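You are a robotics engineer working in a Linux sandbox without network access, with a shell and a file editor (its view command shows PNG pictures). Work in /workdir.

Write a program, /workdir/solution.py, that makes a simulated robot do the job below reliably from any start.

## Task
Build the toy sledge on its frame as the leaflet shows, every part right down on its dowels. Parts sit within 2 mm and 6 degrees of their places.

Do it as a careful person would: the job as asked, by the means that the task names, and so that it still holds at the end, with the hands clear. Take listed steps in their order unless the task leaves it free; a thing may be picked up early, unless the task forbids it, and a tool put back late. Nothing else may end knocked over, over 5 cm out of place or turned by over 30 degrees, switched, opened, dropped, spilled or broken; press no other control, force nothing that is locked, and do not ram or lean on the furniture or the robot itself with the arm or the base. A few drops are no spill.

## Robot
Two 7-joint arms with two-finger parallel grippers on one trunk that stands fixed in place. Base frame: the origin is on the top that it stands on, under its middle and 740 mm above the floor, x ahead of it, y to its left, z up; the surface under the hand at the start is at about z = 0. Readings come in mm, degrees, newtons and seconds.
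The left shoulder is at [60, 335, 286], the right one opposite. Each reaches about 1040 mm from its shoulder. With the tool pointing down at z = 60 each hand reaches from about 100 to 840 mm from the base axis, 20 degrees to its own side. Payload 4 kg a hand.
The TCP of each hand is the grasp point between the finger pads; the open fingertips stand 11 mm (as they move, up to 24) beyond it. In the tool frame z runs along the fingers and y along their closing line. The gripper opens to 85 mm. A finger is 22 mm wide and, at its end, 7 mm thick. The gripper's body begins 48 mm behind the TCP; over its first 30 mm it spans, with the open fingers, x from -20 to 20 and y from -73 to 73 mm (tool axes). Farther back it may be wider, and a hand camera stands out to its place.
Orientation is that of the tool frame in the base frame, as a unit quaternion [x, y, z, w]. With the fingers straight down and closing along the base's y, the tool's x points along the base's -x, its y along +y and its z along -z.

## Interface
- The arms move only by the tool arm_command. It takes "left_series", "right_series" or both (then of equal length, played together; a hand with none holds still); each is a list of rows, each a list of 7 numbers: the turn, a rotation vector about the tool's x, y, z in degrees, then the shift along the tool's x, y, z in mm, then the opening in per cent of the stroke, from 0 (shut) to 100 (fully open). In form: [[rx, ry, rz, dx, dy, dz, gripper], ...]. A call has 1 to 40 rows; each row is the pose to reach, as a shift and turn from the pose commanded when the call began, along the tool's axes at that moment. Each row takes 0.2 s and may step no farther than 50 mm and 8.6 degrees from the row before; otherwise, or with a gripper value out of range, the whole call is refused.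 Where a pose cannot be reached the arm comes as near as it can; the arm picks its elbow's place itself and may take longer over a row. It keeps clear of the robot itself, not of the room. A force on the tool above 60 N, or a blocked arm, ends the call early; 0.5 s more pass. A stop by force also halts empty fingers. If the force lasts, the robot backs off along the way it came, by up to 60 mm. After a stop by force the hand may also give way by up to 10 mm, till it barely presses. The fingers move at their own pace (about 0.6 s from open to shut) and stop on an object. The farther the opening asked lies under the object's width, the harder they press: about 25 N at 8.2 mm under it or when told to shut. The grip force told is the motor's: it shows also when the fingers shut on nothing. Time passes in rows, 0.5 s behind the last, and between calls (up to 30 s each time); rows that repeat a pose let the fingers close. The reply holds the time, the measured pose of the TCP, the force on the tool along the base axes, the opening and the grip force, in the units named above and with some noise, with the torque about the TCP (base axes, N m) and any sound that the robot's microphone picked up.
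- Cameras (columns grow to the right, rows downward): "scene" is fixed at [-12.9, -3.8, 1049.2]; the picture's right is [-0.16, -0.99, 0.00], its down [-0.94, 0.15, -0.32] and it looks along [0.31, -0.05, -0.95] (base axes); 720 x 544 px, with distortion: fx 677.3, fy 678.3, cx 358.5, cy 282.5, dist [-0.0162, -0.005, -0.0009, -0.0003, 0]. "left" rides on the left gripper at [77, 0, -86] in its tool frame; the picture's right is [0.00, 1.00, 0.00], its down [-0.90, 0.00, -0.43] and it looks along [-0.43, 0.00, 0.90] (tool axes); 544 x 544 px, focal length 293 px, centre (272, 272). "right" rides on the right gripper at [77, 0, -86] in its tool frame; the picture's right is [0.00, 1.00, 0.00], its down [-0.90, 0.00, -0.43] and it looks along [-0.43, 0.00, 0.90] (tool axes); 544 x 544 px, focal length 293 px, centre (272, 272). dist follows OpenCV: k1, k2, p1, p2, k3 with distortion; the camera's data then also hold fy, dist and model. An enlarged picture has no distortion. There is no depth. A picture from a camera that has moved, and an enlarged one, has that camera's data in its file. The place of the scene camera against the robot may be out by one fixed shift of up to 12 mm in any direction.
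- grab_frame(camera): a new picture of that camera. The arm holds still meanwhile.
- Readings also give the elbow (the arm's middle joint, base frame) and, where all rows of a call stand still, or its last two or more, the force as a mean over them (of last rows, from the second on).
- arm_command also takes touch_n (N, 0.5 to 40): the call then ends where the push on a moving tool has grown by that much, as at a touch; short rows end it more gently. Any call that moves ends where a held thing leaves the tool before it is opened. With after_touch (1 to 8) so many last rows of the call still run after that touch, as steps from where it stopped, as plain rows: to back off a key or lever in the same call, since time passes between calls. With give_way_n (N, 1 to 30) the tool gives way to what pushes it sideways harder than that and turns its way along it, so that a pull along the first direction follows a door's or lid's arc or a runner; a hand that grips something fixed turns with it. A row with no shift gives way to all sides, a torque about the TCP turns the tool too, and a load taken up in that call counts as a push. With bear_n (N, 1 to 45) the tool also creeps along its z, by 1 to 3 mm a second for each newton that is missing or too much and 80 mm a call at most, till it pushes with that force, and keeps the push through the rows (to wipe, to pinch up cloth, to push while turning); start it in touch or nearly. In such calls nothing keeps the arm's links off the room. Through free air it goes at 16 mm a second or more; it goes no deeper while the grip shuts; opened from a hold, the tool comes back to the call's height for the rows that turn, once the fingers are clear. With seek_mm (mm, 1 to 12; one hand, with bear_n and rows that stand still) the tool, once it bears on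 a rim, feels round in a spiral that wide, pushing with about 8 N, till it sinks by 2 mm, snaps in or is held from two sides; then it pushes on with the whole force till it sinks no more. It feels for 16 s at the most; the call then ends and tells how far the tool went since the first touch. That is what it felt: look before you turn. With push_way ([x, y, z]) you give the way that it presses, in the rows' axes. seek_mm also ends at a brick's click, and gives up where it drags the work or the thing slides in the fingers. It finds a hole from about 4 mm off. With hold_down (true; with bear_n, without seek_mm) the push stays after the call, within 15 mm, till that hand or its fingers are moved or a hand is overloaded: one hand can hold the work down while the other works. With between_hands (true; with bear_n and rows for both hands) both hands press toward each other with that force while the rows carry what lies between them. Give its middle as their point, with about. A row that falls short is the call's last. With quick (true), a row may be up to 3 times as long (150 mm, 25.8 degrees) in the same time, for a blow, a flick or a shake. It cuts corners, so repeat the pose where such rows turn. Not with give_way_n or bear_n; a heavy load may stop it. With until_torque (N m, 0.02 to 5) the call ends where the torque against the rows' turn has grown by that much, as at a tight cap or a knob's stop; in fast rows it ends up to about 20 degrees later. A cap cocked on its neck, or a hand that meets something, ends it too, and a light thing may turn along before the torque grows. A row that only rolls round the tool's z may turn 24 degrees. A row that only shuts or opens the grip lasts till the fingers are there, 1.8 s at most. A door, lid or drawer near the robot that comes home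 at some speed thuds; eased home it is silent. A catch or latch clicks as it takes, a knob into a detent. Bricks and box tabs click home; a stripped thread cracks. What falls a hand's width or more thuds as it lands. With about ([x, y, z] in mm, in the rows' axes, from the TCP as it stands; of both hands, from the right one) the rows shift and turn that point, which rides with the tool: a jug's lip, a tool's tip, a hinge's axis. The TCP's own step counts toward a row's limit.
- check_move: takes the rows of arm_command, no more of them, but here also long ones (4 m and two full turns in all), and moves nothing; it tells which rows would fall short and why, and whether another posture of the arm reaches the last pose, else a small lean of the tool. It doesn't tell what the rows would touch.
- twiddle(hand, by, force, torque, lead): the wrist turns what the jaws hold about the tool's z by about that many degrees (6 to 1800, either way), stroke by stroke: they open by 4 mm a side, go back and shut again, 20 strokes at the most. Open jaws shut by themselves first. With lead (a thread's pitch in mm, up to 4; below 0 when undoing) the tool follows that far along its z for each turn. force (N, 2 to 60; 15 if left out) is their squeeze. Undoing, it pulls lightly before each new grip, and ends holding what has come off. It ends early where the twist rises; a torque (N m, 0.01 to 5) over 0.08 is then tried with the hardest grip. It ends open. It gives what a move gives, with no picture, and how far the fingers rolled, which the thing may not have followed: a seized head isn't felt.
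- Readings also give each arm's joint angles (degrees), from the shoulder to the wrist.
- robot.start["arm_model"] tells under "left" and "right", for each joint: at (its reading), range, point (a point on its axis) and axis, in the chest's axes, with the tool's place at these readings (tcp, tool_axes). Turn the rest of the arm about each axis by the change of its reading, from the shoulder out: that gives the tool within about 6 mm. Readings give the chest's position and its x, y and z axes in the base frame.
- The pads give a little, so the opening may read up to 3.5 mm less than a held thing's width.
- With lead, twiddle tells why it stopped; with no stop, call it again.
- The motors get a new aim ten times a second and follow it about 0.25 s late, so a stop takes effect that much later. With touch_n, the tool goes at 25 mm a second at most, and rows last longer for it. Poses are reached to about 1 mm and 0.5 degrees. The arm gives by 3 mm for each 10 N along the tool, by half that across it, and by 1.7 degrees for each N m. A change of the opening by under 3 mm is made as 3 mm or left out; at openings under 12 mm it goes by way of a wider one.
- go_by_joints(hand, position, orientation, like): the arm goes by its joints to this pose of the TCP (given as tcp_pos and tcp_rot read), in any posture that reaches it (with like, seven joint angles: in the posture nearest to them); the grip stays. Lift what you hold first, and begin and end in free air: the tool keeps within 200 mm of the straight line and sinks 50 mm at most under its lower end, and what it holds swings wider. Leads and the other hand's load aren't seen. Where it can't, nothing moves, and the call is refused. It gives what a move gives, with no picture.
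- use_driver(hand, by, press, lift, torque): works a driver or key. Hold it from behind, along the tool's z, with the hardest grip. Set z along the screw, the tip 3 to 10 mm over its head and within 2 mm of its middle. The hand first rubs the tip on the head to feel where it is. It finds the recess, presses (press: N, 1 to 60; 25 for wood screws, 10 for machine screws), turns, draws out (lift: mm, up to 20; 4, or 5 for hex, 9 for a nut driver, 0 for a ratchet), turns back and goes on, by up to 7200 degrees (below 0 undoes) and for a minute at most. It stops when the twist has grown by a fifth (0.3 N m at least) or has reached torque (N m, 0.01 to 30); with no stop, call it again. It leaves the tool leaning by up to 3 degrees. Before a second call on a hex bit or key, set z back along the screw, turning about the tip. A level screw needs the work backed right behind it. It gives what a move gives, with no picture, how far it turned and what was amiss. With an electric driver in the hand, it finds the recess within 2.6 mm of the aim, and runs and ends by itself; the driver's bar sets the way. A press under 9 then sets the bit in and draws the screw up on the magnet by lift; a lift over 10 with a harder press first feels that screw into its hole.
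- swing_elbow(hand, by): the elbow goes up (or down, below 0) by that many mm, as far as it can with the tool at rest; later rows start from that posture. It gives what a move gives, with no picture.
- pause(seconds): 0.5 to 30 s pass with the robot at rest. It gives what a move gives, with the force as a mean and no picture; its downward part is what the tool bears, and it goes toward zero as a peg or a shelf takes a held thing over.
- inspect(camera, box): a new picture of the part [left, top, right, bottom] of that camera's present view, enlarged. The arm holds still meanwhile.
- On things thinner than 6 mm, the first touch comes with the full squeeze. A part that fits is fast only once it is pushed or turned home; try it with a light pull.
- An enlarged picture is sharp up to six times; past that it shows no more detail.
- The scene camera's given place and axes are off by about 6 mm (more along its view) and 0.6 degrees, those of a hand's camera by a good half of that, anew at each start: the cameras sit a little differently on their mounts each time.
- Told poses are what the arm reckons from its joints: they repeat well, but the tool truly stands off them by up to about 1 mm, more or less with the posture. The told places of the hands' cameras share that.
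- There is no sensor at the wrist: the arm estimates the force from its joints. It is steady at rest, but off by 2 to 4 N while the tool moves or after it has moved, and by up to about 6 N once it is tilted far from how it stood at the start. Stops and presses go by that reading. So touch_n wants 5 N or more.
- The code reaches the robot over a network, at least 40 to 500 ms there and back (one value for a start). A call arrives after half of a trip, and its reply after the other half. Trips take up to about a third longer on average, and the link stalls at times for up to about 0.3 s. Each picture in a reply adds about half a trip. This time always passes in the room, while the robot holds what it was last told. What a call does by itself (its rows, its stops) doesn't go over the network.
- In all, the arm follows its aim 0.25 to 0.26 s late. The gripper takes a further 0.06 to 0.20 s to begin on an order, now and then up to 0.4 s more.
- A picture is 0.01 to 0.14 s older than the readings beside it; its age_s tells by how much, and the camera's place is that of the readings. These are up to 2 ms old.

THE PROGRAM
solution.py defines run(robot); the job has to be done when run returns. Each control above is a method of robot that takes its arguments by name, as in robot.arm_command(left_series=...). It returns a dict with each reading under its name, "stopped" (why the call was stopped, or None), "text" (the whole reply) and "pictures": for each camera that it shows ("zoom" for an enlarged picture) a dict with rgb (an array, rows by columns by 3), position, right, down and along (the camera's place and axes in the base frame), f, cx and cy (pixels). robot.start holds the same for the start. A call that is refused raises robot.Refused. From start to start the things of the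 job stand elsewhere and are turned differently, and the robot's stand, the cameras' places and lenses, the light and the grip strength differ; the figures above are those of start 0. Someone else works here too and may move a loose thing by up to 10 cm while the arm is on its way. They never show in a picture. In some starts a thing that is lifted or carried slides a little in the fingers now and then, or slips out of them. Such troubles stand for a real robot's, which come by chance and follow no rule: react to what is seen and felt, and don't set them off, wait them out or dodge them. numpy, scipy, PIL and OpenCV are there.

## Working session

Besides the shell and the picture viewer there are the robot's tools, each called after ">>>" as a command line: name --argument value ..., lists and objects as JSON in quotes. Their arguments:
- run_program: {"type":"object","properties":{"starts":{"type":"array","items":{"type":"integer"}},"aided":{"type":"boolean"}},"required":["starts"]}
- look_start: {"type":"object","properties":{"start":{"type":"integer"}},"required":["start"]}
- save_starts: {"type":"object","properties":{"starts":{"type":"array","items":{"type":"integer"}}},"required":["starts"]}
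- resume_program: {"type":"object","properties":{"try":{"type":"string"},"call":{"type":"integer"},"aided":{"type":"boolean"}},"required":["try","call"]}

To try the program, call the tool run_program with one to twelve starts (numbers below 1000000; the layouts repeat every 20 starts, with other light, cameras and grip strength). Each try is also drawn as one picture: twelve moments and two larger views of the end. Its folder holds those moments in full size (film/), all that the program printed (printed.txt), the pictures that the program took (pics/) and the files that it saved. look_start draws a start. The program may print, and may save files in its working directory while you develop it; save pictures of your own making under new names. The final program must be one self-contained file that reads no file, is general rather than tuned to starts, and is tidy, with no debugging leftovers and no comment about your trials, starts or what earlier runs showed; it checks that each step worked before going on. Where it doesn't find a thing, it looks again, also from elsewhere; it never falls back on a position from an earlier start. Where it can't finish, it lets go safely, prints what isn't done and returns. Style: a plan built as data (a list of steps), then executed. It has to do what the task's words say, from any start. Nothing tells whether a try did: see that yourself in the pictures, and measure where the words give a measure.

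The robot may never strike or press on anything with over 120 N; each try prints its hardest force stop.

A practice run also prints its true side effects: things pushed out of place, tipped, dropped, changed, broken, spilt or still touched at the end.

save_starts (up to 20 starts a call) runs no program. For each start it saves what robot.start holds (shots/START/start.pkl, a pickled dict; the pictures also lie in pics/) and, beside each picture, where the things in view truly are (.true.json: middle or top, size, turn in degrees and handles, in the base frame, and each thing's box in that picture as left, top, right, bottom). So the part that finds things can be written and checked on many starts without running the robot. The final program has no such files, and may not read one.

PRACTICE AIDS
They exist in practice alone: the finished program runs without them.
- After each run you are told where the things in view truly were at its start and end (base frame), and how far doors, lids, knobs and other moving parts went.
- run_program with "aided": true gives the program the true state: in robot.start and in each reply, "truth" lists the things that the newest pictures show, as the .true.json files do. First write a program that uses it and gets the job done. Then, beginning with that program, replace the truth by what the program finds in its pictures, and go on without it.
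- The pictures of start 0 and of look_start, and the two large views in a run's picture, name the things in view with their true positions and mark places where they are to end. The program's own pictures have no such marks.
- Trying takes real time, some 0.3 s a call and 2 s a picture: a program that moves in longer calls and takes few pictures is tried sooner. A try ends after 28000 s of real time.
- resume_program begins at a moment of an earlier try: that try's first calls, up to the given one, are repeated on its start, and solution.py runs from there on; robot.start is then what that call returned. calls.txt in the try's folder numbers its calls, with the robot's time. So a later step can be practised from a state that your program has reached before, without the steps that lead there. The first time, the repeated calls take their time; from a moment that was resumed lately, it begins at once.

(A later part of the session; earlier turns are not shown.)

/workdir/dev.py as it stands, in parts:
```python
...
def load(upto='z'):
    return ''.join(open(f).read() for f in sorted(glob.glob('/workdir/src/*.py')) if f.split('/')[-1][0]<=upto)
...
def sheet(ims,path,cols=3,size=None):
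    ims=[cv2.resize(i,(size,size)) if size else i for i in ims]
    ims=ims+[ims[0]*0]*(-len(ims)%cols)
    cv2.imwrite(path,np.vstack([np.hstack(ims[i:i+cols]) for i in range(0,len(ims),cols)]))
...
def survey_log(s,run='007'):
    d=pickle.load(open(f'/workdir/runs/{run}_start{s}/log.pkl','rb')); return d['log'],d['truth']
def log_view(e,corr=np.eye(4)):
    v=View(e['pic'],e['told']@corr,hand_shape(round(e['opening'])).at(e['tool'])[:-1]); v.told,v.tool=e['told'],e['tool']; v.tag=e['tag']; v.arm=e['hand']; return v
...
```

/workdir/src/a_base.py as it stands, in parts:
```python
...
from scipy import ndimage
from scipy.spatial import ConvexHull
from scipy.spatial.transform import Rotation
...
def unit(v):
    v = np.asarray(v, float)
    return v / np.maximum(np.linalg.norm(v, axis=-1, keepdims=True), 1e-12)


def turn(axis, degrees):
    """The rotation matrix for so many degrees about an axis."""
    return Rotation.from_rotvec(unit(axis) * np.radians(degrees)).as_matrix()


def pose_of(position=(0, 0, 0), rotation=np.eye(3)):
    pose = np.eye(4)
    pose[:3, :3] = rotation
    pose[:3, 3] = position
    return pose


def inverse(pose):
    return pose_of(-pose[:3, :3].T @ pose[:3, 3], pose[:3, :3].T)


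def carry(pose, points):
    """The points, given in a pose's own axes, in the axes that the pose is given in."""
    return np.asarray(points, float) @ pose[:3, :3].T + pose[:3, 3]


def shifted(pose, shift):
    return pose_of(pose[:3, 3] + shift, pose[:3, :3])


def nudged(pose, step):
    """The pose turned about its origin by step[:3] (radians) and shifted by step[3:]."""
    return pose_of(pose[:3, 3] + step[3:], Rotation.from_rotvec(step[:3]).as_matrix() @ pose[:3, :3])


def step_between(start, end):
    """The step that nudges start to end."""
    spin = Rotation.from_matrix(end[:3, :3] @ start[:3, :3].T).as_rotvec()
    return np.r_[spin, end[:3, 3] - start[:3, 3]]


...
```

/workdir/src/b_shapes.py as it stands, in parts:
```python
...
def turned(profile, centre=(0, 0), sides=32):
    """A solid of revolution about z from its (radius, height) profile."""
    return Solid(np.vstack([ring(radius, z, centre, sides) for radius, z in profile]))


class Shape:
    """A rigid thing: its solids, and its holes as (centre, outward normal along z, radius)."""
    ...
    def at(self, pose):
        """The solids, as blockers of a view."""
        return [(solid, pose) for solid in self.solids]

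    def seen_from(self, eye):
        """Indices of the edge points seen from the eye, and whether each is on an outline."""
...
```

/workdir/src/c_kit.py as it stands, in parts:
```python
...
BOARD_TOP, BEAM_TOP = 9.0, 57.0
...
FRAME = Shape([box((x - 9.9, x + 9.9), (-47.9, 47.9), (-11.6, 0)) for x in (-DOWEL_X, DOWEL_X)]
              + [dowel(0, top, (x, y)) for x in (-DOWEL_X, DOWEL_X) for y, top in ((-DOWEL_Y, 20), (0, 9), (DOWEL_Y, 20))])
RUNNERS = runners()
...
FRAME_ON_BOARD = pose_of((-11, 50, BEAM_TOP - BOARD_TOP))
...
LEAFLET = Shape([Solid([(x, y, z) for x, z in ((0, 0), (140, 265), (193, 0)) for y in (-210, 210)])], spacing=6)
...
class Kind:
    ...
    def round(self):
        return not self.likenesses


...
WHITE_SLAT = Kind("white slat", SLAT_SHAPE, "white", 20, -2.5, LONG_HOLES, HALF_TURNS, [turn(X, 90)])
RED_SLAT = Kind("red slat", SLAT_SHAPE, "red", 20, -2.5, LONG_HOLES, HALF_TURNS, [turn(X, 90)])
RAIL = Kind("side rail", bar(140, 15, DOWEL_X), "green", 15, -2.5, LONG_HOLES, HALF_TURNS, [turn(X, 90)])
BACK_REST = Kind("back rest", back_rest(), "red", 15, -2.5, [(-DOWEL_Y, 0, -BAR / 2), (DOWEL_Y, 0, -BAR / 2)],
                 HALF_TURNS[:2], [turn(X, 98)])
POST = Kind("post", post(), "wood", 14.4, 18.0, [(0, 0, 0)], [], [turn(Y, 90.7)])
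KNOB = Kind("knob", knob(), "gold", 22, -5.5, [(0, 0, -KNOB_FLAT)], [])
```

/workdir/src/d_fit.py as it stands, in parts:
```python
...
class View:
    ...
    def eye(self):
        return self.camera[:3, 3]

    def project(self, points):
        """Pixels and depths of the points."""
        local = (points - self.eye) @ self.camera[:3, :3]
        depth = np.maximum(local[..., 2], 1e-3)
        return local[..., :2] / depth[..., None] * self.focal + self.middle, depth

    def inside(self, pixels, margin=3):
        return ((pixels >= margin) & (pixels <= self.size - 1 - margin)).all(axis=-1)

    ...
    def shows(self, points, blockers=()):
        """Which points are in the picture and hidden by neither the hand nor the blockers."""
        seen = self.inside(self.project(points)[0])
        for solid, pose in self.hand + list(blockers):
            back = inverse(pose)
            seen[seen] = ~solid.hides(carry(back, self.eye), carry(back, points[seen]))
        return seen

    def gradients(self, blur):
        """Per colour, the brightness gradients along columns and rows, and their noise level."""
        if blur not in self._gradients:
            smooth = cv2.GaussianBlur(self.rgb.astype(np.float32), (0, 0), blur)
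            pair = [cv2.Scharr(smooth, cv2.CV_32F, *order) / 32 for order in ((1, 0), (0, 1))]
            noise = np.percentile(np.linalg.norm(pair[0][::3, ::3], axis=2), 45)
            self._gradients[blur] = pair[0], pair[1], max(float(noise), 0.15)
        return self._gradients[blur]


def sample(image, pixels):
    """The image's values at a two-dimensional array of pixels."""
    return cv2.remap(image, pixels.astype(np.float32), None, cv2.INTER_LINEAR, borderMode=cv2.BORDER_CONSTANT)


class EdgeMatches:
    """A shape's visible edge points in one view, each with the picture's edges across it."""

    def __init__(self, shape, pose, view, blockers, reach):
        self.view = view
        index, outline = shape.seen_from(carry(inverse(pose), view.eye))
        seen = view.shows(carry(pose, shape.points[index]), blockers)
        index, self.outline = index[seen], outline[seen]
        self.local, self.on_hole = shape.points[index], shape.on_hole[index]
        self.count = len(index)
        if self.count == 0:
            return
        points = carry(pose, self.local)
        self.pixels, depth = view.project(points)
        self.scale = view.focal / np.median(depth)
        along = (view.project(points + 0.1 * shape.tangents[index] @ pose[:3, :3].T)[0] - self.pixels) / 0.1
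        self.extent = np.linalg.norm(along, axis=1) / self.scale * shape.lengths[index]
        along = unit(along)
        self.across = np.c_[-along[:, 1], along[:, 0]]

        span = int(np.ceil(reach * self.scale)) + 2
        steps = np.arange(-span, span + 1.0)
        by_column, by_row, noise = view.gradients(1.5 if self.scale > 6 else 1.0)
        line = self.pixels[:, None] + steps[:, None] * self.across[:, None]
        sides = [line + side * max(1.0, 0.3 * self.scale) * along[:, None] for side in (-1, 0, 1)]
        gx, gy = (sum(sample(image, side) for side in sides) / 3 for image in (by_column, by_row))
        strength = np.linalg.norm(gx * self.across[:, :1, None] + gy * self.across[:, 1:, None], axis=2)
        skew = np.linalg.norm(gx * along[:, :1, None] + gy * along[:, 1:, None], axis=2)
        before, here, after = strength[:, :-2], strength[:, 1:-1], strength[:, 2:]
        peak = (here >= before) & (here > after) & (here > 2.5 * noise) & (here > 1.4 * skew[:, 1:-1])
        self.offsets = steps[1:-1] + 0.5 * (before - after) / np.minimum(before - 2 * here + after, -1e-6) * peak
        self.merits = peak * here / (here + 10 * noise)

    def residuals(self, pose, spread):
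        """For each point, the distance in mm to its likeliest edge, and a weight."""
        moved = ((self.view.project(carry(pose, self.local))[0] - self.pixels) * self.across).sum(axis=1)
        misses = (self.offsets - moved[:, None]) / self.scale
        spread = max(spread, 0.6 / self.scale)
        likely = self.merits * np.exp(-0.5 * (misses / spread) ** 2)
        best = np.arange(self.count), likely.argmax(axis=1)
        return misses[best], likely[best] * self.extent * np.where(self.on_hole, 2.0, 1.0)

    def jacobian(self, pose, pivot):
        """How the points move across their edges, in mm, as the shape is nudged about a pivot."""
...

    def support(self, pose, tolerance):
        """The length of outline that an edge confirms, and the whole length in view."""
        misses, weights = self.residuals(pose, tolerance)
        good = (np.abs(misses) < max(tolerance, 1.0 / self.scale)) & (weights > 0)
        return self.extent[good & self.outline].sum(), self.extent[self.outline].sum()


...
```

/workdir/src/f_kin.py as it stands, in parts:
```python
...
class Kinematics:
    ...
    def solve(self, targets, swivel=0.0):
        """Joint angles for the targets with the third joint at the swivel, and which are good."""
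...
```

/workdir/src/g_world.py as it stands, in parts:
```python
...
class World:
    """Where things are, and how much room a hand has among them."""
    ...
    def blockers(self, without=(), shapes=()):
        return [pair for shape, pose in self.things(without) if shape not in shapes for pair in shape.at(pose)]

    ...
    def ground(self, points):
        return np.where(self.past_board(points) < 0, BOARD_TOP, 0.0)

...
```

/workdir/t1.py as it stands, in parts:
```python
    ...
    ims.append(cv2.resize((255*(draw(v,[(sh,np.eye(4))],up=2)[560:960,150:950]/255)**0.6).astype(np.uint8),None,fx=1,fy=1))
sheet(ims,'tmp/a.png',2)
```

```bash
cd /workdir && python - <<'EOF'
import re
s=open('src/d_fit.py').read()
s=s.replace('''        return self._gradients[blur]

''','''        return self._gradients[blur]

    @functools.cached_property
    def colours(self):
        """For each of the kit's colours, how surely each pixel has it."""
        red, green, blue = cv2.split(np.log(cv2.GaussianBlur(self.rgb.astype(np.float32), (0, 0), 0.8) + 6))
        warm, yellow = red - green, green - blue
        ramps = {"red": (warm - yellow, 0.15, 0.45), "green": (np.minimum(yellow, 0.4) - 2 * warm, 0.35, 0.6),
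                 "gold": (yellow, 0.55, 0.8), "white": (blue - np.median(blue[:len(blue) // 2]), 0.2, 0.45),
                 "wood": (np.minimum(np.minimum(warm + 0.03, yellow - 0.1), 0.85 - yellow), 0.03, 0.12)}
        return {name: np.clip((value - low) / (high - low), 0, 1) for name, (value, low, high) in ramps.items()}

    @functools.cached_property
    def slants(self):
        """Cosine and sine of twice each pixel's gradient direction, faded where the gradient is
        faint, and without the grain that runs through its neighbourhood."""
        by_column, by_row, noise = self.gradients(1.0)
        double = np.dstack([(by_column ** 2 - by_row ** 2).sum(axis=2), 2 * (by_column * by_row).sum(axis=2)])
        double /= np.linalg.norm(double, axis=2, keepdims=True) + (2.5 * noise) ** 2
        return cv2.GaussianBlur(double, (0, 0), 1.0) - 0.7 * cv2.GaussianBlur(double, (0, 0), 20)

''')
open('src/d_fit.py','w').write(s)
EOF
cat > src/e_find.py <<'EOF'


# ----------------------------------------------------------------------------------------------
# Finding a shape in a picture
# ----------------------------------------------------------------------------------------------

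def grid(xs, ys, step, z=0.0):
    points = np.stack(np.meshgrid(np.arange(*xs, step), np.arange(*ys, step), [z]), axis=-1)
    return points.reshape(-1, 3).astype(float)


def resemblance(shape, colour, rotation, spots, view, samples=48):
    """From 0 to 1, how well the view shows the shape's outline with its colour inside, if it is
    so turned and has its middle at each of the spots, which lie near each other."""
    middle = spots.mean(axis=0)
    index, outline = shape.seen_from(shape.centre + (view.eye - middle) @ rotation)
    index = index[outline & ~shape.on_hole[index]]
    rim = shape.points[index] - shape.centre
    pixels = view.project(middle + rim @ rotation.T)[0]
    along = view.project(middle + (rim + 0.1 * shape.tangents[index]) @ rotation.T)[0] - pixels
    lengths = np.cumsum(np.linalg.norm(along, axis=1) * shape.lengths[index])
    chosen = np.searchsorted(lengths, (np.arange(samples) + 0.5) / samples * lengths[-1])
    rim, angles = rim[chosen], 2 * np.arctan2(along[chosen, 1], along[chosen, 0])
    inner = rim[::3] * (1 - np.minimum(0.5, 10 / np.ptp(shape.corners, axis=0)))

    axes = view.camera[:3, :3]
    origins = ((spots - view.eye) @ axes).astype(np.float32)

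    def read(image, origins, offsets):
        x, y, depth = (origins[:, k, None] + column for k, column in enumerate((offsets @ rotation.T @ axes).T.astype(np.float32)))
        scale = np.float32(view.focal) / np.maximum(depth, 1)
        return cv2.remap(image, x * scale + np.float32(view.middle[0]), y * scale + np.float32(view.middle[1]), cv2.INTER_LINEAR)

    scores = read(view.colours[colour], origins, inner).mean(axis=1)
    coloured = scores > 0.25
    if coloured.any():
        edges = read(view.slants, origins[coloured], rim).reshape(-1, 2 * samples) @ -np.c_[np.cos(angles), np.sin(angles)].ravel()
        scores[coloured] = np.minimum(1, scores[coloured] / 0.8) * edges / samples
    return scores * coloured


def search(shape, colour, rotations, spots, view, blockers=(), least=0.25):
    """The (score, pose) of the likeliest few places for the shape's middle among the spots."""
    spots = spots[view.inside(view.project(spots)[0])]
    pixels = np.round(view.project(spots)[0]).astype(int)
    spots = spots[cv2.dilate(view.colours[colour], np.ones((3, 3)))[pixels[:, 1], pixels[:, 0]] > 0.5]
    spots = spots[view.shows(spots, blockers)]
    scores = np.zeros((len(rotations), len(spots)))
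    tiles = np.floor(spots[:, :2] / (50 if len(rotations) == 1 else 120)) @ (1, 1000)
    for tile in np.unique(tiles):
        within = tiles == tile
        for row, rotation in zip(scores, rotations):
            row[within] = resemblance(shape, colour, rotation, spots[within], view)
    best, found = scores.max(axis=0), []
    while len(found) < 6 and len(best) and best.max() > least:
        k = best.argmax()
        rotation = rotations[scores[:, k].argmax()]
        found.append((best[k], pose_of(spots[k] - rotation @ shape.centre, rotation)))
        best[(np.abs((spots - spots[k]) @ rotation) < np.ptp(shape.corners, axis=0) / 2 + 5).all(axis=1)] = 0
    return found
EOF
cat > t3.py <<'EOF'
from t2 import *
import sys
KINDS=[WHITE_SLAT,RED_SLAT,RAIL,BACK_REST,POST,KNOB]
NAME={'white slat':'deck slat','red slat':'deck slat','side rail':'side rail','back rest':'back rest','post':'turned post','knob':'glitter knob'}
def true_world(tr):
    w=World(); T={t['name']:t for t in tr}
    b=T['sledge kit board']['centre']; w.board=pose_of([b[0],b[1],9],turn(Z,-90)); w.frame=w.board@FRAME_ON_BOARD
    l=T['sledge leaflet']; w.leaflet=pose_of([l['centre'][0]-96,l['centre'][1],0],turn(Z,l['yaw']+90)); return w
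if __name__=='__main__':
  for s in map(int,sys.argv[1:]):
    L,tr=survey_log(s); w=true_world(tr)
    for e in L:
        if e['tag']=='cal': continue
        v=log_view(e); out=[]; t0=time.time()
        for k in KINDS:
            for lie in [np.eye(3)]+(k.other_lies if k is POST else []):
                up=lie is not None and lie[2,2]>0.9
                yaws=[0] if k.round and up else np.arange(0,360,10) if k.round else np.arange(0,180,3)
                h=-((k.shape.corners-k.shape.centre)@lie[2]).min()
                sp=grid((-20,660),(-620,620),2.0); sp[:,2]=w.ground(sp)+h
                f=search(k.shape,k.colour,[turn(Z,y)@lie for y in yaws],sp,v,w.blockers()+LEAFLET.at(w.leaflet))
                C=np.array([t['centre'] for t in tr if t['name']==NAME[k.name] and (k is not POST or (t['centre'][2]>20)==up)]).reshape(-1,3)
                r=[]
                for sc,p in f:
                    d=np.linalg.norm(C-carry(p,k.shape.centre),axis=1).min() if len(C) else 99
                    r.append(('%d'%(sc*100))+('' if d<12 else 'x'))
                if r: out.append(k.name[:2]+('' if up else 'L')+':'+','.join(r))
        print(s,e['hand'][0],e['tag'],' '.join(out),'%.1fs'%(time.time()-t0))
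EOF
python t3.py 22 27 36 37
```

```text
22 l start wh:75 re:71,29x si:36x,34x,33x,27x,27x,26x ba:64,44x,42x,25x po:31x,29x,28x,27x,26x poL:42x,35x,35x,35x,35x,33x kn:58 12.4s
22 r start wh:34x,33x,29x,25x si:68,67 po:61,40x,35x,30x,28x,28x poL:39x,36x,34x,32x,32x,32x kn:91,91 10.3s
22 r wide wh:43x,25x re:47x,37x,30x,28x si:69,67 ba:45x,33x,31x,29x,27x,26x po:51,39,33x,33x,31,31x poL:38,38x,36x,35x,35x,34x kn:89,85 17.0s
22 r near wh:54x,41x,25x si:62 po:67,62,28x,26x,25x poL:35x,35,32x,31x,31x,30x kn:88,87 10.4s
22 r nearz wh:44x po:72,62,27x poL:39,29x,27x,26x,26x,25x 4.8s
22 r outer re:31x,27x si:34x ba:35x,31x,30x,30x,29x po:56,27x,26x,26x,25x poL:37x,37x,36x,33x,32x,31x 9.3s
22 r outerz ba:29x po:53,30x,25x poL:37,27x,27x,26x,26x,26x 5.7s
22 l wide wh:76,47x re:71,70,27x si:37x,37x,28x,28x,27x,27x ba:67,42x,39x,35x,34x,25x po:31x,29x,28x,28x,28x,27x poL:35x,34x,34x,34x,33x,32x 17.2s
27 l start wh:74,40x,25x re:72,32x si:33x,30x,29x,29x,27x ba:64,30x,26x,25x po:34x,32x,31x,28x,28x,27x poL:42x,35x,34x,33x,33x,31x 8.5s
27 r start wh:31x,28x,26x si:69,64 ba:26x po:29x,29x,26x,25x,25x,25x poL:43x,33x,32x,32x,32x,31x kn:84,65 11.2s
27 r wide wh:59x,46x,36x,34x,34x,33x re:45x,40x,29x,26x si:69,63 ba:38x,33x,27x,26x,26x,26x po:47,40,35,35x,34,34x poL:48x,41x,40x,38x,38x,36x kn:89,79 21.0s
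27 r near wh:59x,44x,37x,33x,30x,29x si:61 ba:30x po:56,45x,42,38,32x,25x poL:37x,36,33x,33x,33x,33x 12.9s
27 r nearz wh:53x po:55,48,46,35x,30x,25x poL:35,34x,33x,29x,28x,28x 5.4s
27 r outer wh:36x,31x,25x re:31x ba:35x,31x,30x,28x,27x po:51,32x,28x,27x,27x,26x poL:34x,33x,33x,33x,33,32x 11.8s
27 r outerz wh:25x ba:29x poL:29x,29x,27x,27x,26x,26x 6.9s
27 l wide wh:68,37x re:69x,68,41,27x si:34x,32x,32x,30x,28x,27x ba:58,43x,43x,34x,31x,27x po:37x,33x,33x,33x,30x,28x poL:37x,37x,36x,35x,35x,33x 15.6s
36 l start wh:78,27x re:76,28x si:47x,42x,35x,34x,31x,26x ba:71,36x,32x po:29x,28x,28x,28x,28x,27x poL:40x,40x,39x,37x,34x,34x kn:53 12.5s
36 r start wh:31x,30x re:42 si:67,61 ba:33x,25x po:43x,27x,27x,26x poL:45x,38x,34x,32x,29x,29x kn:85,83 16.1s
36 r wide wh:38x,34x,27x,25x re:41x,39x,25x si:63,61 ba:34x,30x,27x,25x po:34,33x,27x,27x,26x,26x poL:39x,39x,38x,33x,32x,31x kn:89,79 18.4s
36 r near wh:41x si:64 po:44,34,29,25x poL:35x,35x,30x,29x,28x,27x kn:85 11.2s
36 r nearz wh:30x si:28x po:41,39,32 poL:32x,28x,25x kn:80 5.5s
36 r outer wh:27x re:31x,25x si:59 ba:29x,29x,28x,27x,25x po:42,41,31,29 poL:35x,35x,32x,32x,30x,29x 11.0s
36 r outerz wh:30x,27x ba:27x po:39 poL:26x,26x 7.2s
36 l wide wh:75 re:74,67,39x si:38x,36x,30x,28x,28x,26x ba:70,47x,44x,41x,41x po:40x,36x,31x,31x,30x,28x poL:44x,36x,36x,36x,36x,35x 16.2s
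37 l start wh:74,31x,26x re:72,70 ba:65,44x,42x,40x,37x po:30x,30x poL:36x,35x,30x,30x,29x,29x 11.1s
37 r start wh:32x,30x,25x si:62,62 ba:36x,28x,27x po:73,62,52,33x,30x,29x poL:42x,39x,36x,36x,36x,36x kn:90,64 13.4s
37 r wide wh:44x,43x,30x,27x,26x,25x re:45x,41x,31x,26x si:69,68 ba:41x,36x,32x,32x,31x,27x po:53,38,37x,35x,34x,34x poL:44x,38x,37x,36x,35x,34x kn:90,75 17.4s
37 r near wh:52x,41x,34x,28x,26x,25x si:70 po:59,58,49,27,27x,25x poL:34x,34x,34x,31x,30x,29x 11.1s
37 r nearz wh:42x po:67,43 poL:30x,29x,27x,26x,25x,25x 6.0s
37 r outer wh:25x re:29x,26x si:58x ba:33x,31x,29x,28x,25x,25x po:56,55,35,26x,25x poL:32x,32x,31x,31x,30x,30x 10.7s
37 r outerz ba:27x po:55,37,30,27x,25x poL:29x,29x,28x,27x,27x,27x 5.5s
37 l wide wh:69,62x,61x,40x,26x re:71,70 si:35x,34x,29x,28x,28x,27x ba:59,40x,39x,32x,29x po:31x,31x,30x,30x,27x,26x poL:37x,36x,36x,34x,34x,34x 20.2s
```

```bash
cd /workdir && cat > t4.py <<'EOF'
from t3 import *
ims=[]
for s,tags in ((27,('wide','near')),(37,('wide','outer')),(36,('near','wide'))):
    L,tr=survey_log(s); w=true_world(tr)
    for e in L:
        if e['tag'] not in tags or e['hand']!='right': continue
        v=log_view(e); im=cv2.resize(v.rgb[:,:,::-1],None,fx=1,fy=1).copy()
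        for k,lie,yaws,c in((POST,np.eye(3),[0],(0,255,0)),(POST,POST.other_lies[0],np.arange(0,360,10),(255,0,0)),(WHITE_SLAT,np.eye(3),np.arange(0,180,3),(0,0,255))):
            h=-((k.shape.corners-k.shape.centre)@lie[2]).min()
            sp=grid((-20,660),(-620,620),2.0); sp[:,2]=w.ground(sp)+h
            for sc,p in search(k.shape,k.colour,[turn(Z,y)@lie for y in yaws],sp,v,w.blockers()+LEAFLET.at(w.leaflet)):
                px=v.project(carry(p,k.shape.corners))[0]
                cv2.polylines(im,[cv2.convexHull(px.astype(np.int32))],True,c,1); cv2.putText(im,'%d'%(sc*100),tuple(px.max(0).astype(int)),0,0.4,c)
        ims.append(im)
sheet(ims,'tmp/a.png',3)
EOF
python t4.py
```

```text
(no output)
```

View /workdir/tmp/a.png

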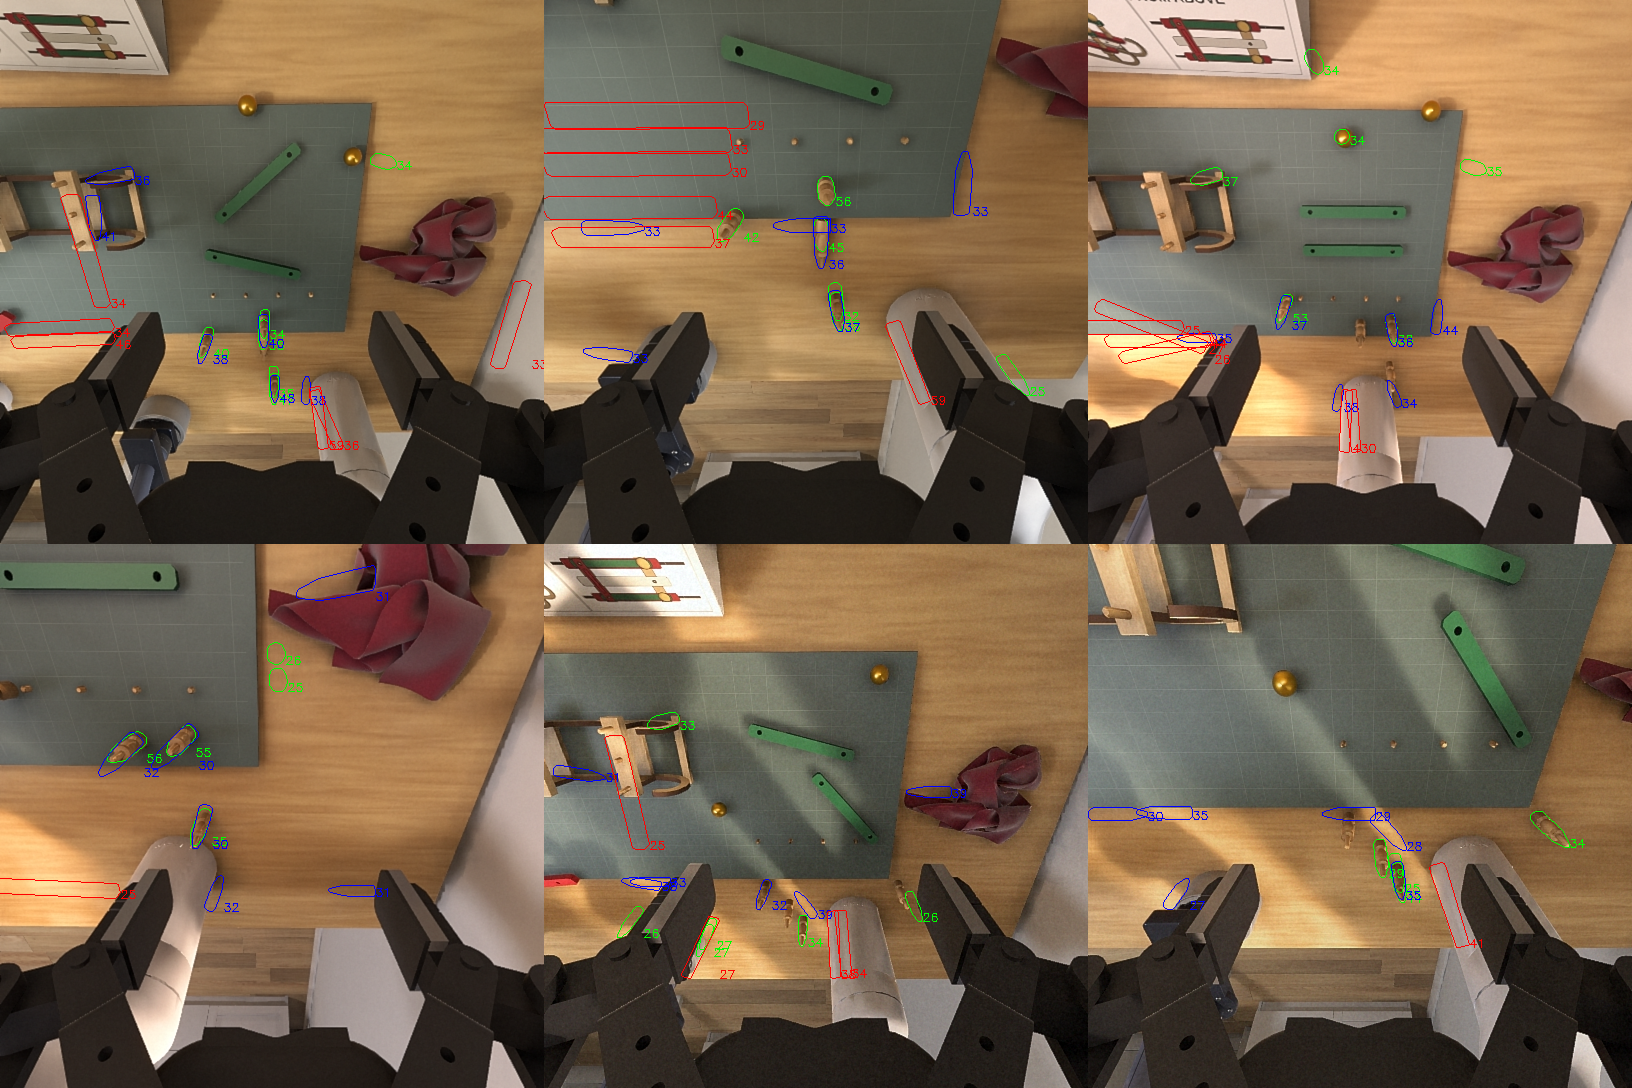

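```bash
cd /workdir && python - <<'EOF'
s=open('src/d_fit.py').read()
a=s.index('    def support(self')
s=s[:a]+'''    def agreement(self, pose, steps, blur):
        """For each step that nudges the pose, how much of the edges would then lie on the picture's."""
        profile = ndimage.gaussian_filter1d(self.merits, max(0.7, blur * self.scale), axis=1, mode="constant")
        profile = np.minimum(1, profile * 2.5 * max(0.7, blur * self.scale))
        profile[:, [0, -1]] = 0
        moved = steps @ self.jacobian(pose, pose[:3, 3]).T * self.scale + profile.shape[1] // 2
        columns = np.clip(np.round(moved), 0, profile.shape[1] - 1).astype(int)
        return profile[np.arange(self.count), columns] @ self.weights

    def support(self, pose, tolerance):
        """The length of outline that an edge confirms, and the whole length in view."""
        misses, weights = self.residuals(pose, tolerance)
        good = (np.abs(misses) < max(tolerance, 1.0 / self.scale)) & (weights > 0)
        return self.extent[good & self.outline].sum(), self.extent[self.outline].sum()


@dataclass
class Fit:
    pose: np.ndarray
    quality: float = 0.0  # share of the visible outline that lies on edges
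    seen: float = 0.0  # length of the visible outline
    merit: float = 0.0  # the evidence for the pose, less the cost of its distance from the guess


EDGE_SCATTER = 0.35  # mm, of the edge found along one mm of outline
TRIAL_STEPS = np.random.default_rng(0).normal(size=(4000, 6)).clip(-2.5, 2.5)


def doubt(degrees, mm, axes=np.eye(3), pivot=(0, 0, 0)):
    """The covariance of a pose that may be off by so many degrees about the axes, turning about
    a pivot (given from the pose's origin), and by so many mm along them."""
    spread = np.zeros((6, 6))
    spread[:3, :3] = axes * np.radians(degrees)
    spread[3:, :3] = np.cross(pivot, spread[:3, :3].T).T
    spread[3:, 3:] = axes * mm
    return spread @ spread.T


def refine(shape, guess, views, trust, blockers, pose):
    """Draws the pose onto the nearest edges, as far as the trust in the guess lets it."""
    for spread in (1.0, 0.5, 0.25):
        matches = [EdgeMatches(shape, pose, view, blockers, 3 * spread) for view in views]
        matches = [match for match in matches if match.count]
        if not matches:
            return Fit(pose)
        for _ in range(5):
            normal, right = trust.copy(), trust @ step_between(pose, guess)
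            for match in matches:
                misses, weights = match.residuals(pose, spread)
                rows = match.jacobian(pose, pose[:3, 3])
                weighted = rows.T * weights / max(EDGE_SCATTER, spread) ** 2
                normal += weighted @ rows
                right += weighted @ misses
            pose = nudged(pose, np.linalg.solve(normal, right))
    good, seen = np.sum([match.support(pose, 0.35) for match in matches], axis=0)
    off = step_between(guess, pose)
    evidence = sum(match.residuals(pose, 0.35)[1].sum() for match in matches)
    return Fit(pose, good / max(seen, 1e-6), seen, evidence - 0.5 * off @ trust @ off)


def measure(shape, guess, views, covariance, blockers=()):
    """Fits the shape's pose to the views, starting from the best of many poses round the guess."""
    steps = TRIAL_STEPS @ np.linalg.cholesky(covariance).T
    motions = np.cross(steps[:, None, :3], carry(guess, shape.cloud[::5]) - guess[:3, 3]) + steps[:, None, 3:]
    reach = np.percentile(np.linalg.norm(motions, axis=2), 97)
    matches = [EdgeMatches(shape, guess, view, blockers, reach + 1) for view in views]
    scores = sum((match.agreement(guess, steps, 0.3 + reach / 25) for match in matches if match.count), np.zeros(len(steps)))
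    starts = [guess]
    for _ in range(4):
        best = scores.argmax()
        starts.append(nudged(guess, steps[best]))
        scores[np.linalg.norm(motions - motions[best], axis=2).mean(axis=1) < 0.8 + reach / 10] = -1
    trust = np.linalg.inv(covariance)
    return max((refine(shape, guess, views, trust, blockers, start) for start in starts), key=lambda fit: fit.merit)


def calibration(cameras, sightings):
    """From the told poses of a hand's camera and the frame's poses as seen with them, the true
    camera in the told one's axes, the frame's pose, and the worst disagreement in mm."""
    def misses(unknowns):
        correction, frame = nudged(np.eye(4), unknowns[:6]), nudged(sightings[0], unknowns[6:])
        return np.array([step_between(frame, camera @ correction @ inverse(camera) @ seen)
                         for camera, seen in zip(cameras, sightings)]), correction, frame

    def weighted(unknowns):
        steps, _, frame = misses(unknowns)
        return np.r_[(steps / np.repeat([0.003, 0.3], 3)).ravel(), unknowns[:6] / np.repeat([0.01, 4], 3),
                     frame[:2, 2] / 0.004, (frame[2, 3] - BEAM_TOP) / 0.8]

    steps, correction, frame = misses(least_squares(weighted, np.zeros(12), x_scale="jac", loss="soft_l1", f_scale=2).x)
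    return correction, frame, np.linalg.norm(steps[:, 3:], axis=1).max()
'''
s=s.replace("likely[best] * self.extent * np.where(self.on_hole, 2.0, 1.0)","likely[best] * self.weights")
s=s.replace("""        along = unit(along)
""","""        self.weights = self.extent * np.where(self.on_hole, 2.0, 1.0)
        along = unit(along)
""")
s=s.replace("self.local, self.on_hole = shape.points[index], shape.on_hole[index]","self.local = shape.points[index]").replace("np.where(self.on_hole, 2.0, 1.0)","np.where(shape.on_hole[index], 2.0, 1.0)")
open('src/d_fit.py','w').write(s)
s=open('src/a_base.py').read()
s=s.replace("from scipy.spatial import ConvexHull","from scipy.optimize import least_squares\nfrom scipy.spatial import ConvexHull")
open('src/a_base.py','w').write(s)
EOF
cat > t5.py <<'EOF'
from t3 import *
out={}
for s in (22,26,27,29,30,34,36,37):
    L,tr=survey_log(s); w=true_world(tr)
    for h in('right','left'):
        vs=[log_view(e) for e in L if e['tag']=='cal' and e['hand']==h]; t0=time.time()
        g=nudged(w.frame,np.r_[0,0,0.02,3,-3,0])
        fits=[measure(FRAME,g,[v],doubt((1,1,2),(5,5,3)),RUNNERS.at(g)) for v in vs]
        C,F,worst=calibration([v.told for v in vs],[f.pose for f in fits]); out[s,h]=C,F
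        d=step_between(w.frame,F); c=step_between(np.eye(4),C)
        print(s,h[0],np.array([f.quality for f in fits]),'worst %.2f'%worst,'F',np.degrees(d[:3]),d[3:],'X',np.degrees(c[:3]),c[3:],'%.1fs'%(time.time()-t0))
pickle.dump(out,open('tmp/cal.pkl','wb'))
EOF
python t5.py
```

```text
22 r [0.92 0.99 0.92 0.99] worst 0.22 F [ 0.06 -0.02 -0.04] [ 0.24 -1.49 -0.59] X [-0.13  0.19  0.05] [-4.25 -2.8  -6.36] 3.5s
22 l [0.95 0.97 0.96 0.98] worst 0.33 F [ 0.   -0.03 -0.06] [-0.17  0.78 -0.2 ] X [ 0.24  0.34 -0.19] [-2.89  0.13 -3.88] 3.4s
26 r [0.97 0.98 0.95 0.98] worst 0.55 F [ 0.03 -0.03 -0.1 ] [-0.24 -1.07 -1.01] X [-0.05  0.05  0.19] [ 0.22  1.29 -4.55] 3.6s
26 l [0.97 0.97 0.97 0.99] worst 0.37 F [0.03 0.02 0.06] [ 1.06 -0.49  0.48] X [-0.07 -0.04  0.01] [-2.81 -0.85  8.03] 3.6s
27 r [0.94 0.96 0.95] worst 0.20 F [ 0.01 -0.02  0.13] [ 0.84 -0.64 -0.59] X [-0.21 -0.1   0.23] [2.62 3.51 0.48] 2.7s
27 l [0.96 0.99 0.97 0.97] worst 0.21 F [-0.03 -0.02 -0.05] [-1.4  -1.23  0.77] X [-0.18 -0.15 -0.19] [-3.28 -3.73  2.57] 3.3s
29 r [0.96 0.98 0.96 0.99] worst 0.37 F [0.02 0.   0.16] [ 0.31 -0.2  -0.42] X [0.15 0.26 0.31] [-0.49 -0.36  1.57] 3.5s
29 l [0.96 0.98 0.94 0.98] worst 0.43 F [0.07 0.09 0.07] [-1.71  0.32  0.17] X [ 0.32 -0.36  0.28] [ 1.73 -3.37 -0.73] 3.5s
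30 r [0.94 0.99 0.94] worst 0.20 F [-0.07  0.05  0.08] [ 0.37 -1.1  -0.9 ] X [ 0.34 -0.25  0.  ] [ 2.1  -2.16  1.14] 2.6s
30 l [0.96 0.96 0.95 0.97] worst 0.28 F [-0.1   0.04  0.02] [-1.35 -1.21  0.16] X [ 0.08  0.07 -0.06] [-0.98  0.78  2.65] 3.5s
34 r [0.96 0.99 0.96 0.97] worst 0.27 F [ 0.   -0.07 -0.11] [ 1.   -0.2  -0.71] X [-0.22 -0.09  0.23] [-0.87  0.29 -0.5 ] 3.5s
34 l [0.97 0.97 0.95 0.97] worst 0.45 F [ 0.08  0.   -0.29] [-1.88 -1.65  0.78] X [0.15 0.09 0.01] [-0.4  -1.24  1.36] 3.1s
36 r [0.96 0.96 0.95 0.96] worst 0.31 F [-0.03 -0.03  0.06] [-0.59 -1.79 -0.89] X [ 0.02 -0.16 -0.06] [ 0.36  0.54 -0.03] 3.6s
36 l [0.96 0.9  0.95 0.96] worst 0.15 F [-0.04 -0.03  0.13] [0.14 0.27 0.3 ] X [-0.13  0.01  0.2 ] [-2.07  2.61 -7.06] 3.6s
37 r [0.96 0.95 0.94 0.94] worst 0.30 F [ 0.   -0.03 -0.01] [ 0.15 -0.2  -0.87] X [ 0.11  0.08 -0.26] [-1.16 -1.39 -0.37] 3.6s
37 l [0.95 0.96 0.94 0.98] worst 0.28 F [-0.05  0.05 -0.02] [ 0.74 -1.82 -0.02] X [-0.15 -0.19 -0.09] [ 2.34 -1.27 -6.23] 3.5s
```

```bash
cd /workdir && python - <<'EOF'
s=open('src/e_find.py').read()
a=s.index('def resemblance')
s=s[:a]+'''def resemblance(shape, colour, rotation, spots, view):
    """From 0 to 1, how well the view shows the shape's outline with its colour inside, if it is
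    so turned and has its middle at each of the spots, which lie near each other."""
    middle = spots.mean(axis=0)
    index, outline = shape.seen_from(shape.centre + (view.eye - middle) @ rotation)
    index = index[outline & ~shape.on_hole[index]]
    rim = (shape.points[index] - shape.centre) @ rotation.T
    pixels = view.project(middle + rim)[0]
    along = view.project(middle + rim + 0.1 * shape.tangents[index] @ rotation.T)[0] - pixels
    pixels -= pixels.mean(axis=0)
    order = np.argsort(np.arctan2(*np.linalg.svd(pixels, full_matrices=False)[0].T[::-1]))
    lengths = np.cumsum((np.linalg.norm(along, axis=1) * shape.lengths[index])[order])
    chosen = order[np.searchsorted(lengths, (np.arange(48) + 0.5) / 48 * lengths[-1])]
    rim, angles = rim[chosen], 2 * np.arctan2(along[chosen, 1], along[chosen, 0])
    inner = rim[::4] @ rotation * (1 - np.minimum(0.5, 10 / np.ptp(shape.corners, axis=0))) @ rotation.T

    def read(image, spots, offsets):
        origins, offsets = (np.float32(points @ view.camera[:3, :3]) for points in (spots - view.eye, offsets))
        x, y, depth = (origins[:, k, None] + offsets[:, k] for k in range(3))
        scale = view.focal / np.maximum(depth, 1)
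        return cv2.remap(image, x * scale + float(view.middle[0]), y * scale + float(view.middle[1]), cv2.INTER_LINEAR)

    scores = np.minimum(1, read(view.colours[colour], spots, inner).mean(axis=1) / 0.8)
    coloured = scores > 0.3
    if coloured.any():
        wanted = -np.c_[np.cos(angles), np.sin(angles)].astype(np.float32).reshape(4, 24) / 12
        quarters = np.einsum("nqk,qk->nq", read(view.slants, spots[coloured], rim).reshape(-1, 4, 24), wanted)
        scores[coloured] *= 0.6 * quarters.mean(axis=1) + 0.4 * quarters.min(axis=1)
    return scores * coloured


def search(shape, colour, rotations, spots, views, blockers=(), least=0.1):
    """The (score, pose) of the likeliest few places for the shape's middle among the spots."""
    shown, promise = np.zeros((2, len(views), len(spots)))
    for view, row, promising in zip(views, shown, promise):
        pixels = view.project(spots)[0]
        row[:] = view.inside(pixels, 10)
        columns, rows = pixels[row > 0].round().astype(int).T
        promising[row > 0] = view.promise(colour)[rows, columns]
    keep = promise.sum(axis=0) > 0.6 * shown.sum(axis=0)
    spots = spots[keep]
    shown = np.array([view.shows(spots, blockers) for view in views])
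    scores = np.zeros((len(rotations), len(spots)))
    tiles = np.floor(spots[:, :2] / (50 if len(rotations) == 1 else 150)) @ (1, 1000)
    for view, visible in zip(views, shown):
        for tile in np.unique(tiles[visible]):
            within = visible & (tiles == tile)
            for row, rotation in zip(scores, rotations):
                row[within] += resemblance(shape, colour, rotation, spots[within], view)
    best, found = scores.max(axis=0) / (shown.sum(axis=0) + 0.5), []
    while len(found) < 6 and len(best) and best.max() > least:
        k = best.argmax()
        rotation = rotations[scores[:, k].argmax()]
        found.append((best[k], pose_of(spots[k] - rotation @ shape.centre, rotation)))
        best[(np.abs((spots - spots[k]) @ rotation) < np.ptp(shape.corners, axis=0) / 2 + 5).all(axis=1)] = 0
    return found
'''
open('src/e_find.py','w').write(s)
s=open('src/d_fit.py').read()
s=s.replace('''- 0.7 * cv2.GaussianBlur(double, (0, 0), 20)
''','''- 0.7 * cv2.GaussianBlur(double, (0, 0), 20)

    def promise(self, colour):
        return cv2.dilate(self.colours[colour], np.ones((3, 3))) > 0.5
''')
open('src/d_fit.py','w').write(s)
EOF
cat > t6.py <<'EOF'
from t3 import *
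CAL=pickle.load(open('tmp/cal.pkl','rb'))
def cal_views(s):
    L,tr=survey_log(s); w=true_world(tr); vs=[]
    for e in L:
        C,F=CAL[s,e['hand']]; v=log_view(e,C); v.camera=shifted(v.camera,w.frame[:3,3]-F[:3,3]); vs.append(v)
    return vs,tr,w
COLS=Shape([turned([(47,0),(47,290)],(60,y),12) for y in(-330,330)]+[turned([(48,0),(48,90)],(0,0),12)])
if __name__=='__main__':
  for s in (22,26,27,29,30,34,36,37):
    vs,tr,w=cal_views(s)
    for tags in (('start','wide'),('wide','near','outer'),('wide','nearz','outerz')):
        V=[v for v in vs if v.arm=='right' and v.tag in tags]; out=[]; t0=time.time(); k=POST
        for lie in [np.eye(3)]+k.other_lies:
            up=lie[2,2]>0.9
            yaws=[0] if up else np.arange(0,360,10)
            h=-((k.shape.corners-k.shape.centre)@lie[2]).min()
            sp=grid((-20,420),(-560,0),2.0); sp[:,2]=w.ground(sp)+h
            f=search(k.shape,k.colour,[turn(Z,y)@lie for y in yaws],sp,V,w.blockers()+LEAFLET.at(w.leaflet)+COLS.at(np.eye(4)))
            C=np.array([t['centre'] for t in tr if t['name']==NAME[k.name] and (t['centre'][2]>20)==up]).reshape(-1,3)
            r=[]
            for sc,p in f:
                d=np.linalg.norm(C-carry(p,k.shape.centre),axis=1).min() if len(C) else 99
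                r.append(('%d'%(sc*100))+('' if d<12 else 'x'))
            out.append(('U' if up else 'L')+str(len(C))+':'+','.join(r))
        print(s,tags[-1],' '.join(out),'%.1fs'%(time.time()-t0))
EOF
python t6.py
```

```text
22 wide U3:33,25,18x,17x,16,14x L1:27x,25x,22x,21x,18x,18x 7.0s
22 outer U3:41,31,22,13x,12x,12x L1:25x,21x,20x,19,19x,18x 14.4s
22 outerz U3:42,35,28,13x,13x,12x L1:24x,23,23x,19x,18x,18x 10.6s
26 wide U3:41,38,38,27x,18x,14x L1:24x,22x,20x,20x,19x,19x 6.6s
26 outer U3:43,43,41,20x,18x,18x L1:23x,20x,20x,18x,18x,18x 14.6s
26 outerz U3:44,43,40,20x,18x,18x L1:24x,19x,18,17x,17x,17x 12.0s
27 wide U3:27,24x,24x,23,20x,16x L1:32x,23x,23,23x,22x,20x 7.4s
27 outer U3:34,32,30,16x,13x,12x L1:26,22x,21x,19x,19x,18x 17.3s
27 outerz U3:38,30,29,17x,17x,16x L1:28x,22x,21,20,20x,18x 11.8s
29 wide U4:45,31,20x,18,16x,14x L0:22x,22x,21x,21x,19x,19x 6.7s
29 outer U4:46,41,33,17,12x,12x L0:18x,18x,18x,18x,18x,17x 14.8s
29 outerz U4:38,32,31,25,12x,12x L0:19x,19x,19x,18x,17x,16x 11.2s
30 wide U3:43,28,19,11x,10x L1:19x,19x,17x,17x,16x,16x 7.5s
30 outer U3:41,34,31,14x,10x,10x L1:23x,17,17x,16x,15x,15x 15.8s
30 outerz U3:35,34,21,14x,12,10x L1:19x,18x,17x,15,13x,13x 12.0s
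34 wide U4:37,29,23,21,19x,16x L0:28x,26x,23x,21x,19x,18x 6.1s
34 outer U4:47,36,31,28,22x,19x L0:20x,18x,18x,17x,16x,16x 13.4s
34 outerz U4:36,32,31,29,19x,18x L0:20x,18x,17x,17x,17x,16x 10.4s
36 wide U4:21x,17,17x,17x,16,13x L0:21x,20x,20x,18x,17x,17x 7.2s
36 outer U4:25,22,21x,20x,18,14 L0:21x,18x,17x,17x,17x,16x 13.9s
36 outerz U4:23,21x,20x,20,19,18 L0:20x,20x,18x,17x,15x,15x 10.8s
37 wide U4:42,28,23,18,15x,15x L0:23x,23x,21x,19x,19x,18x 7.1s
37 outer U4:39,35,28,22,16x,11x L0:20x,19x,18x,18x,18x,18x 15.3s
37 outerz U4:40,31,25,16,16x,12x L0:21x,19x,18x,17x,16x,16x 11.6s
```

```bash
cd /workdir && cat > t7.py <<'EOF'
from t6 import *
ims=[]
for s,tag in ((30,'nearz'),(27,'nearz'),(36,'nearz'),(26,'outerz'),(30,'wide'),(36,'near')):
    vs,tr,w=cal_views(s); v=[v for v in vs if v.arm=='right' and v.tag==tag][0]
    sc=v.focal/380
    L=np.log(cv2.GaussianBlur(v.rgb.astype(np.float32),(0,0),max(0.8,0.7*sc))+6).mean(2)
    gx,gy=cv2.Scharr(L,cv2.CV_32F,1,0)/32,cv2.Scharr(L,cv2.CV_32F,0,1)/32
    B=lambda a:cv2.GaussianBlur(a,(0,0),4*sc)
    a,b,c=B(gx*gx),B(gx*gy),B(gy*gy)
    l2=np.sqrt(np.maximum(0,(a+c)/2-np.sqrt(((a-c)/2)**2+b*b)))*sc
    print(s,tag,np.percentile(l2,[25,50,75])*100)
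    ims+=[v.rgb[:,:,::-1],cv2.applyColorMap(np.clip(l2/0.04*255,0,255).astype(np.uint8),cv2.COLORMAP_JET)]
sheet(ims,'tmp/a.png',4,400)
EOF
python t7.py
```

```text
30 nearz [0.67 0.78 1.07]
27 nearz [0.39 0.48 0.78]
36 nearz [0.78 0.95 1.28]
26 outerz [0.44 0.58 1.02]
30 wide [0.5  0.69 1.43]
36 near [0.57 0.76 1.28]
```

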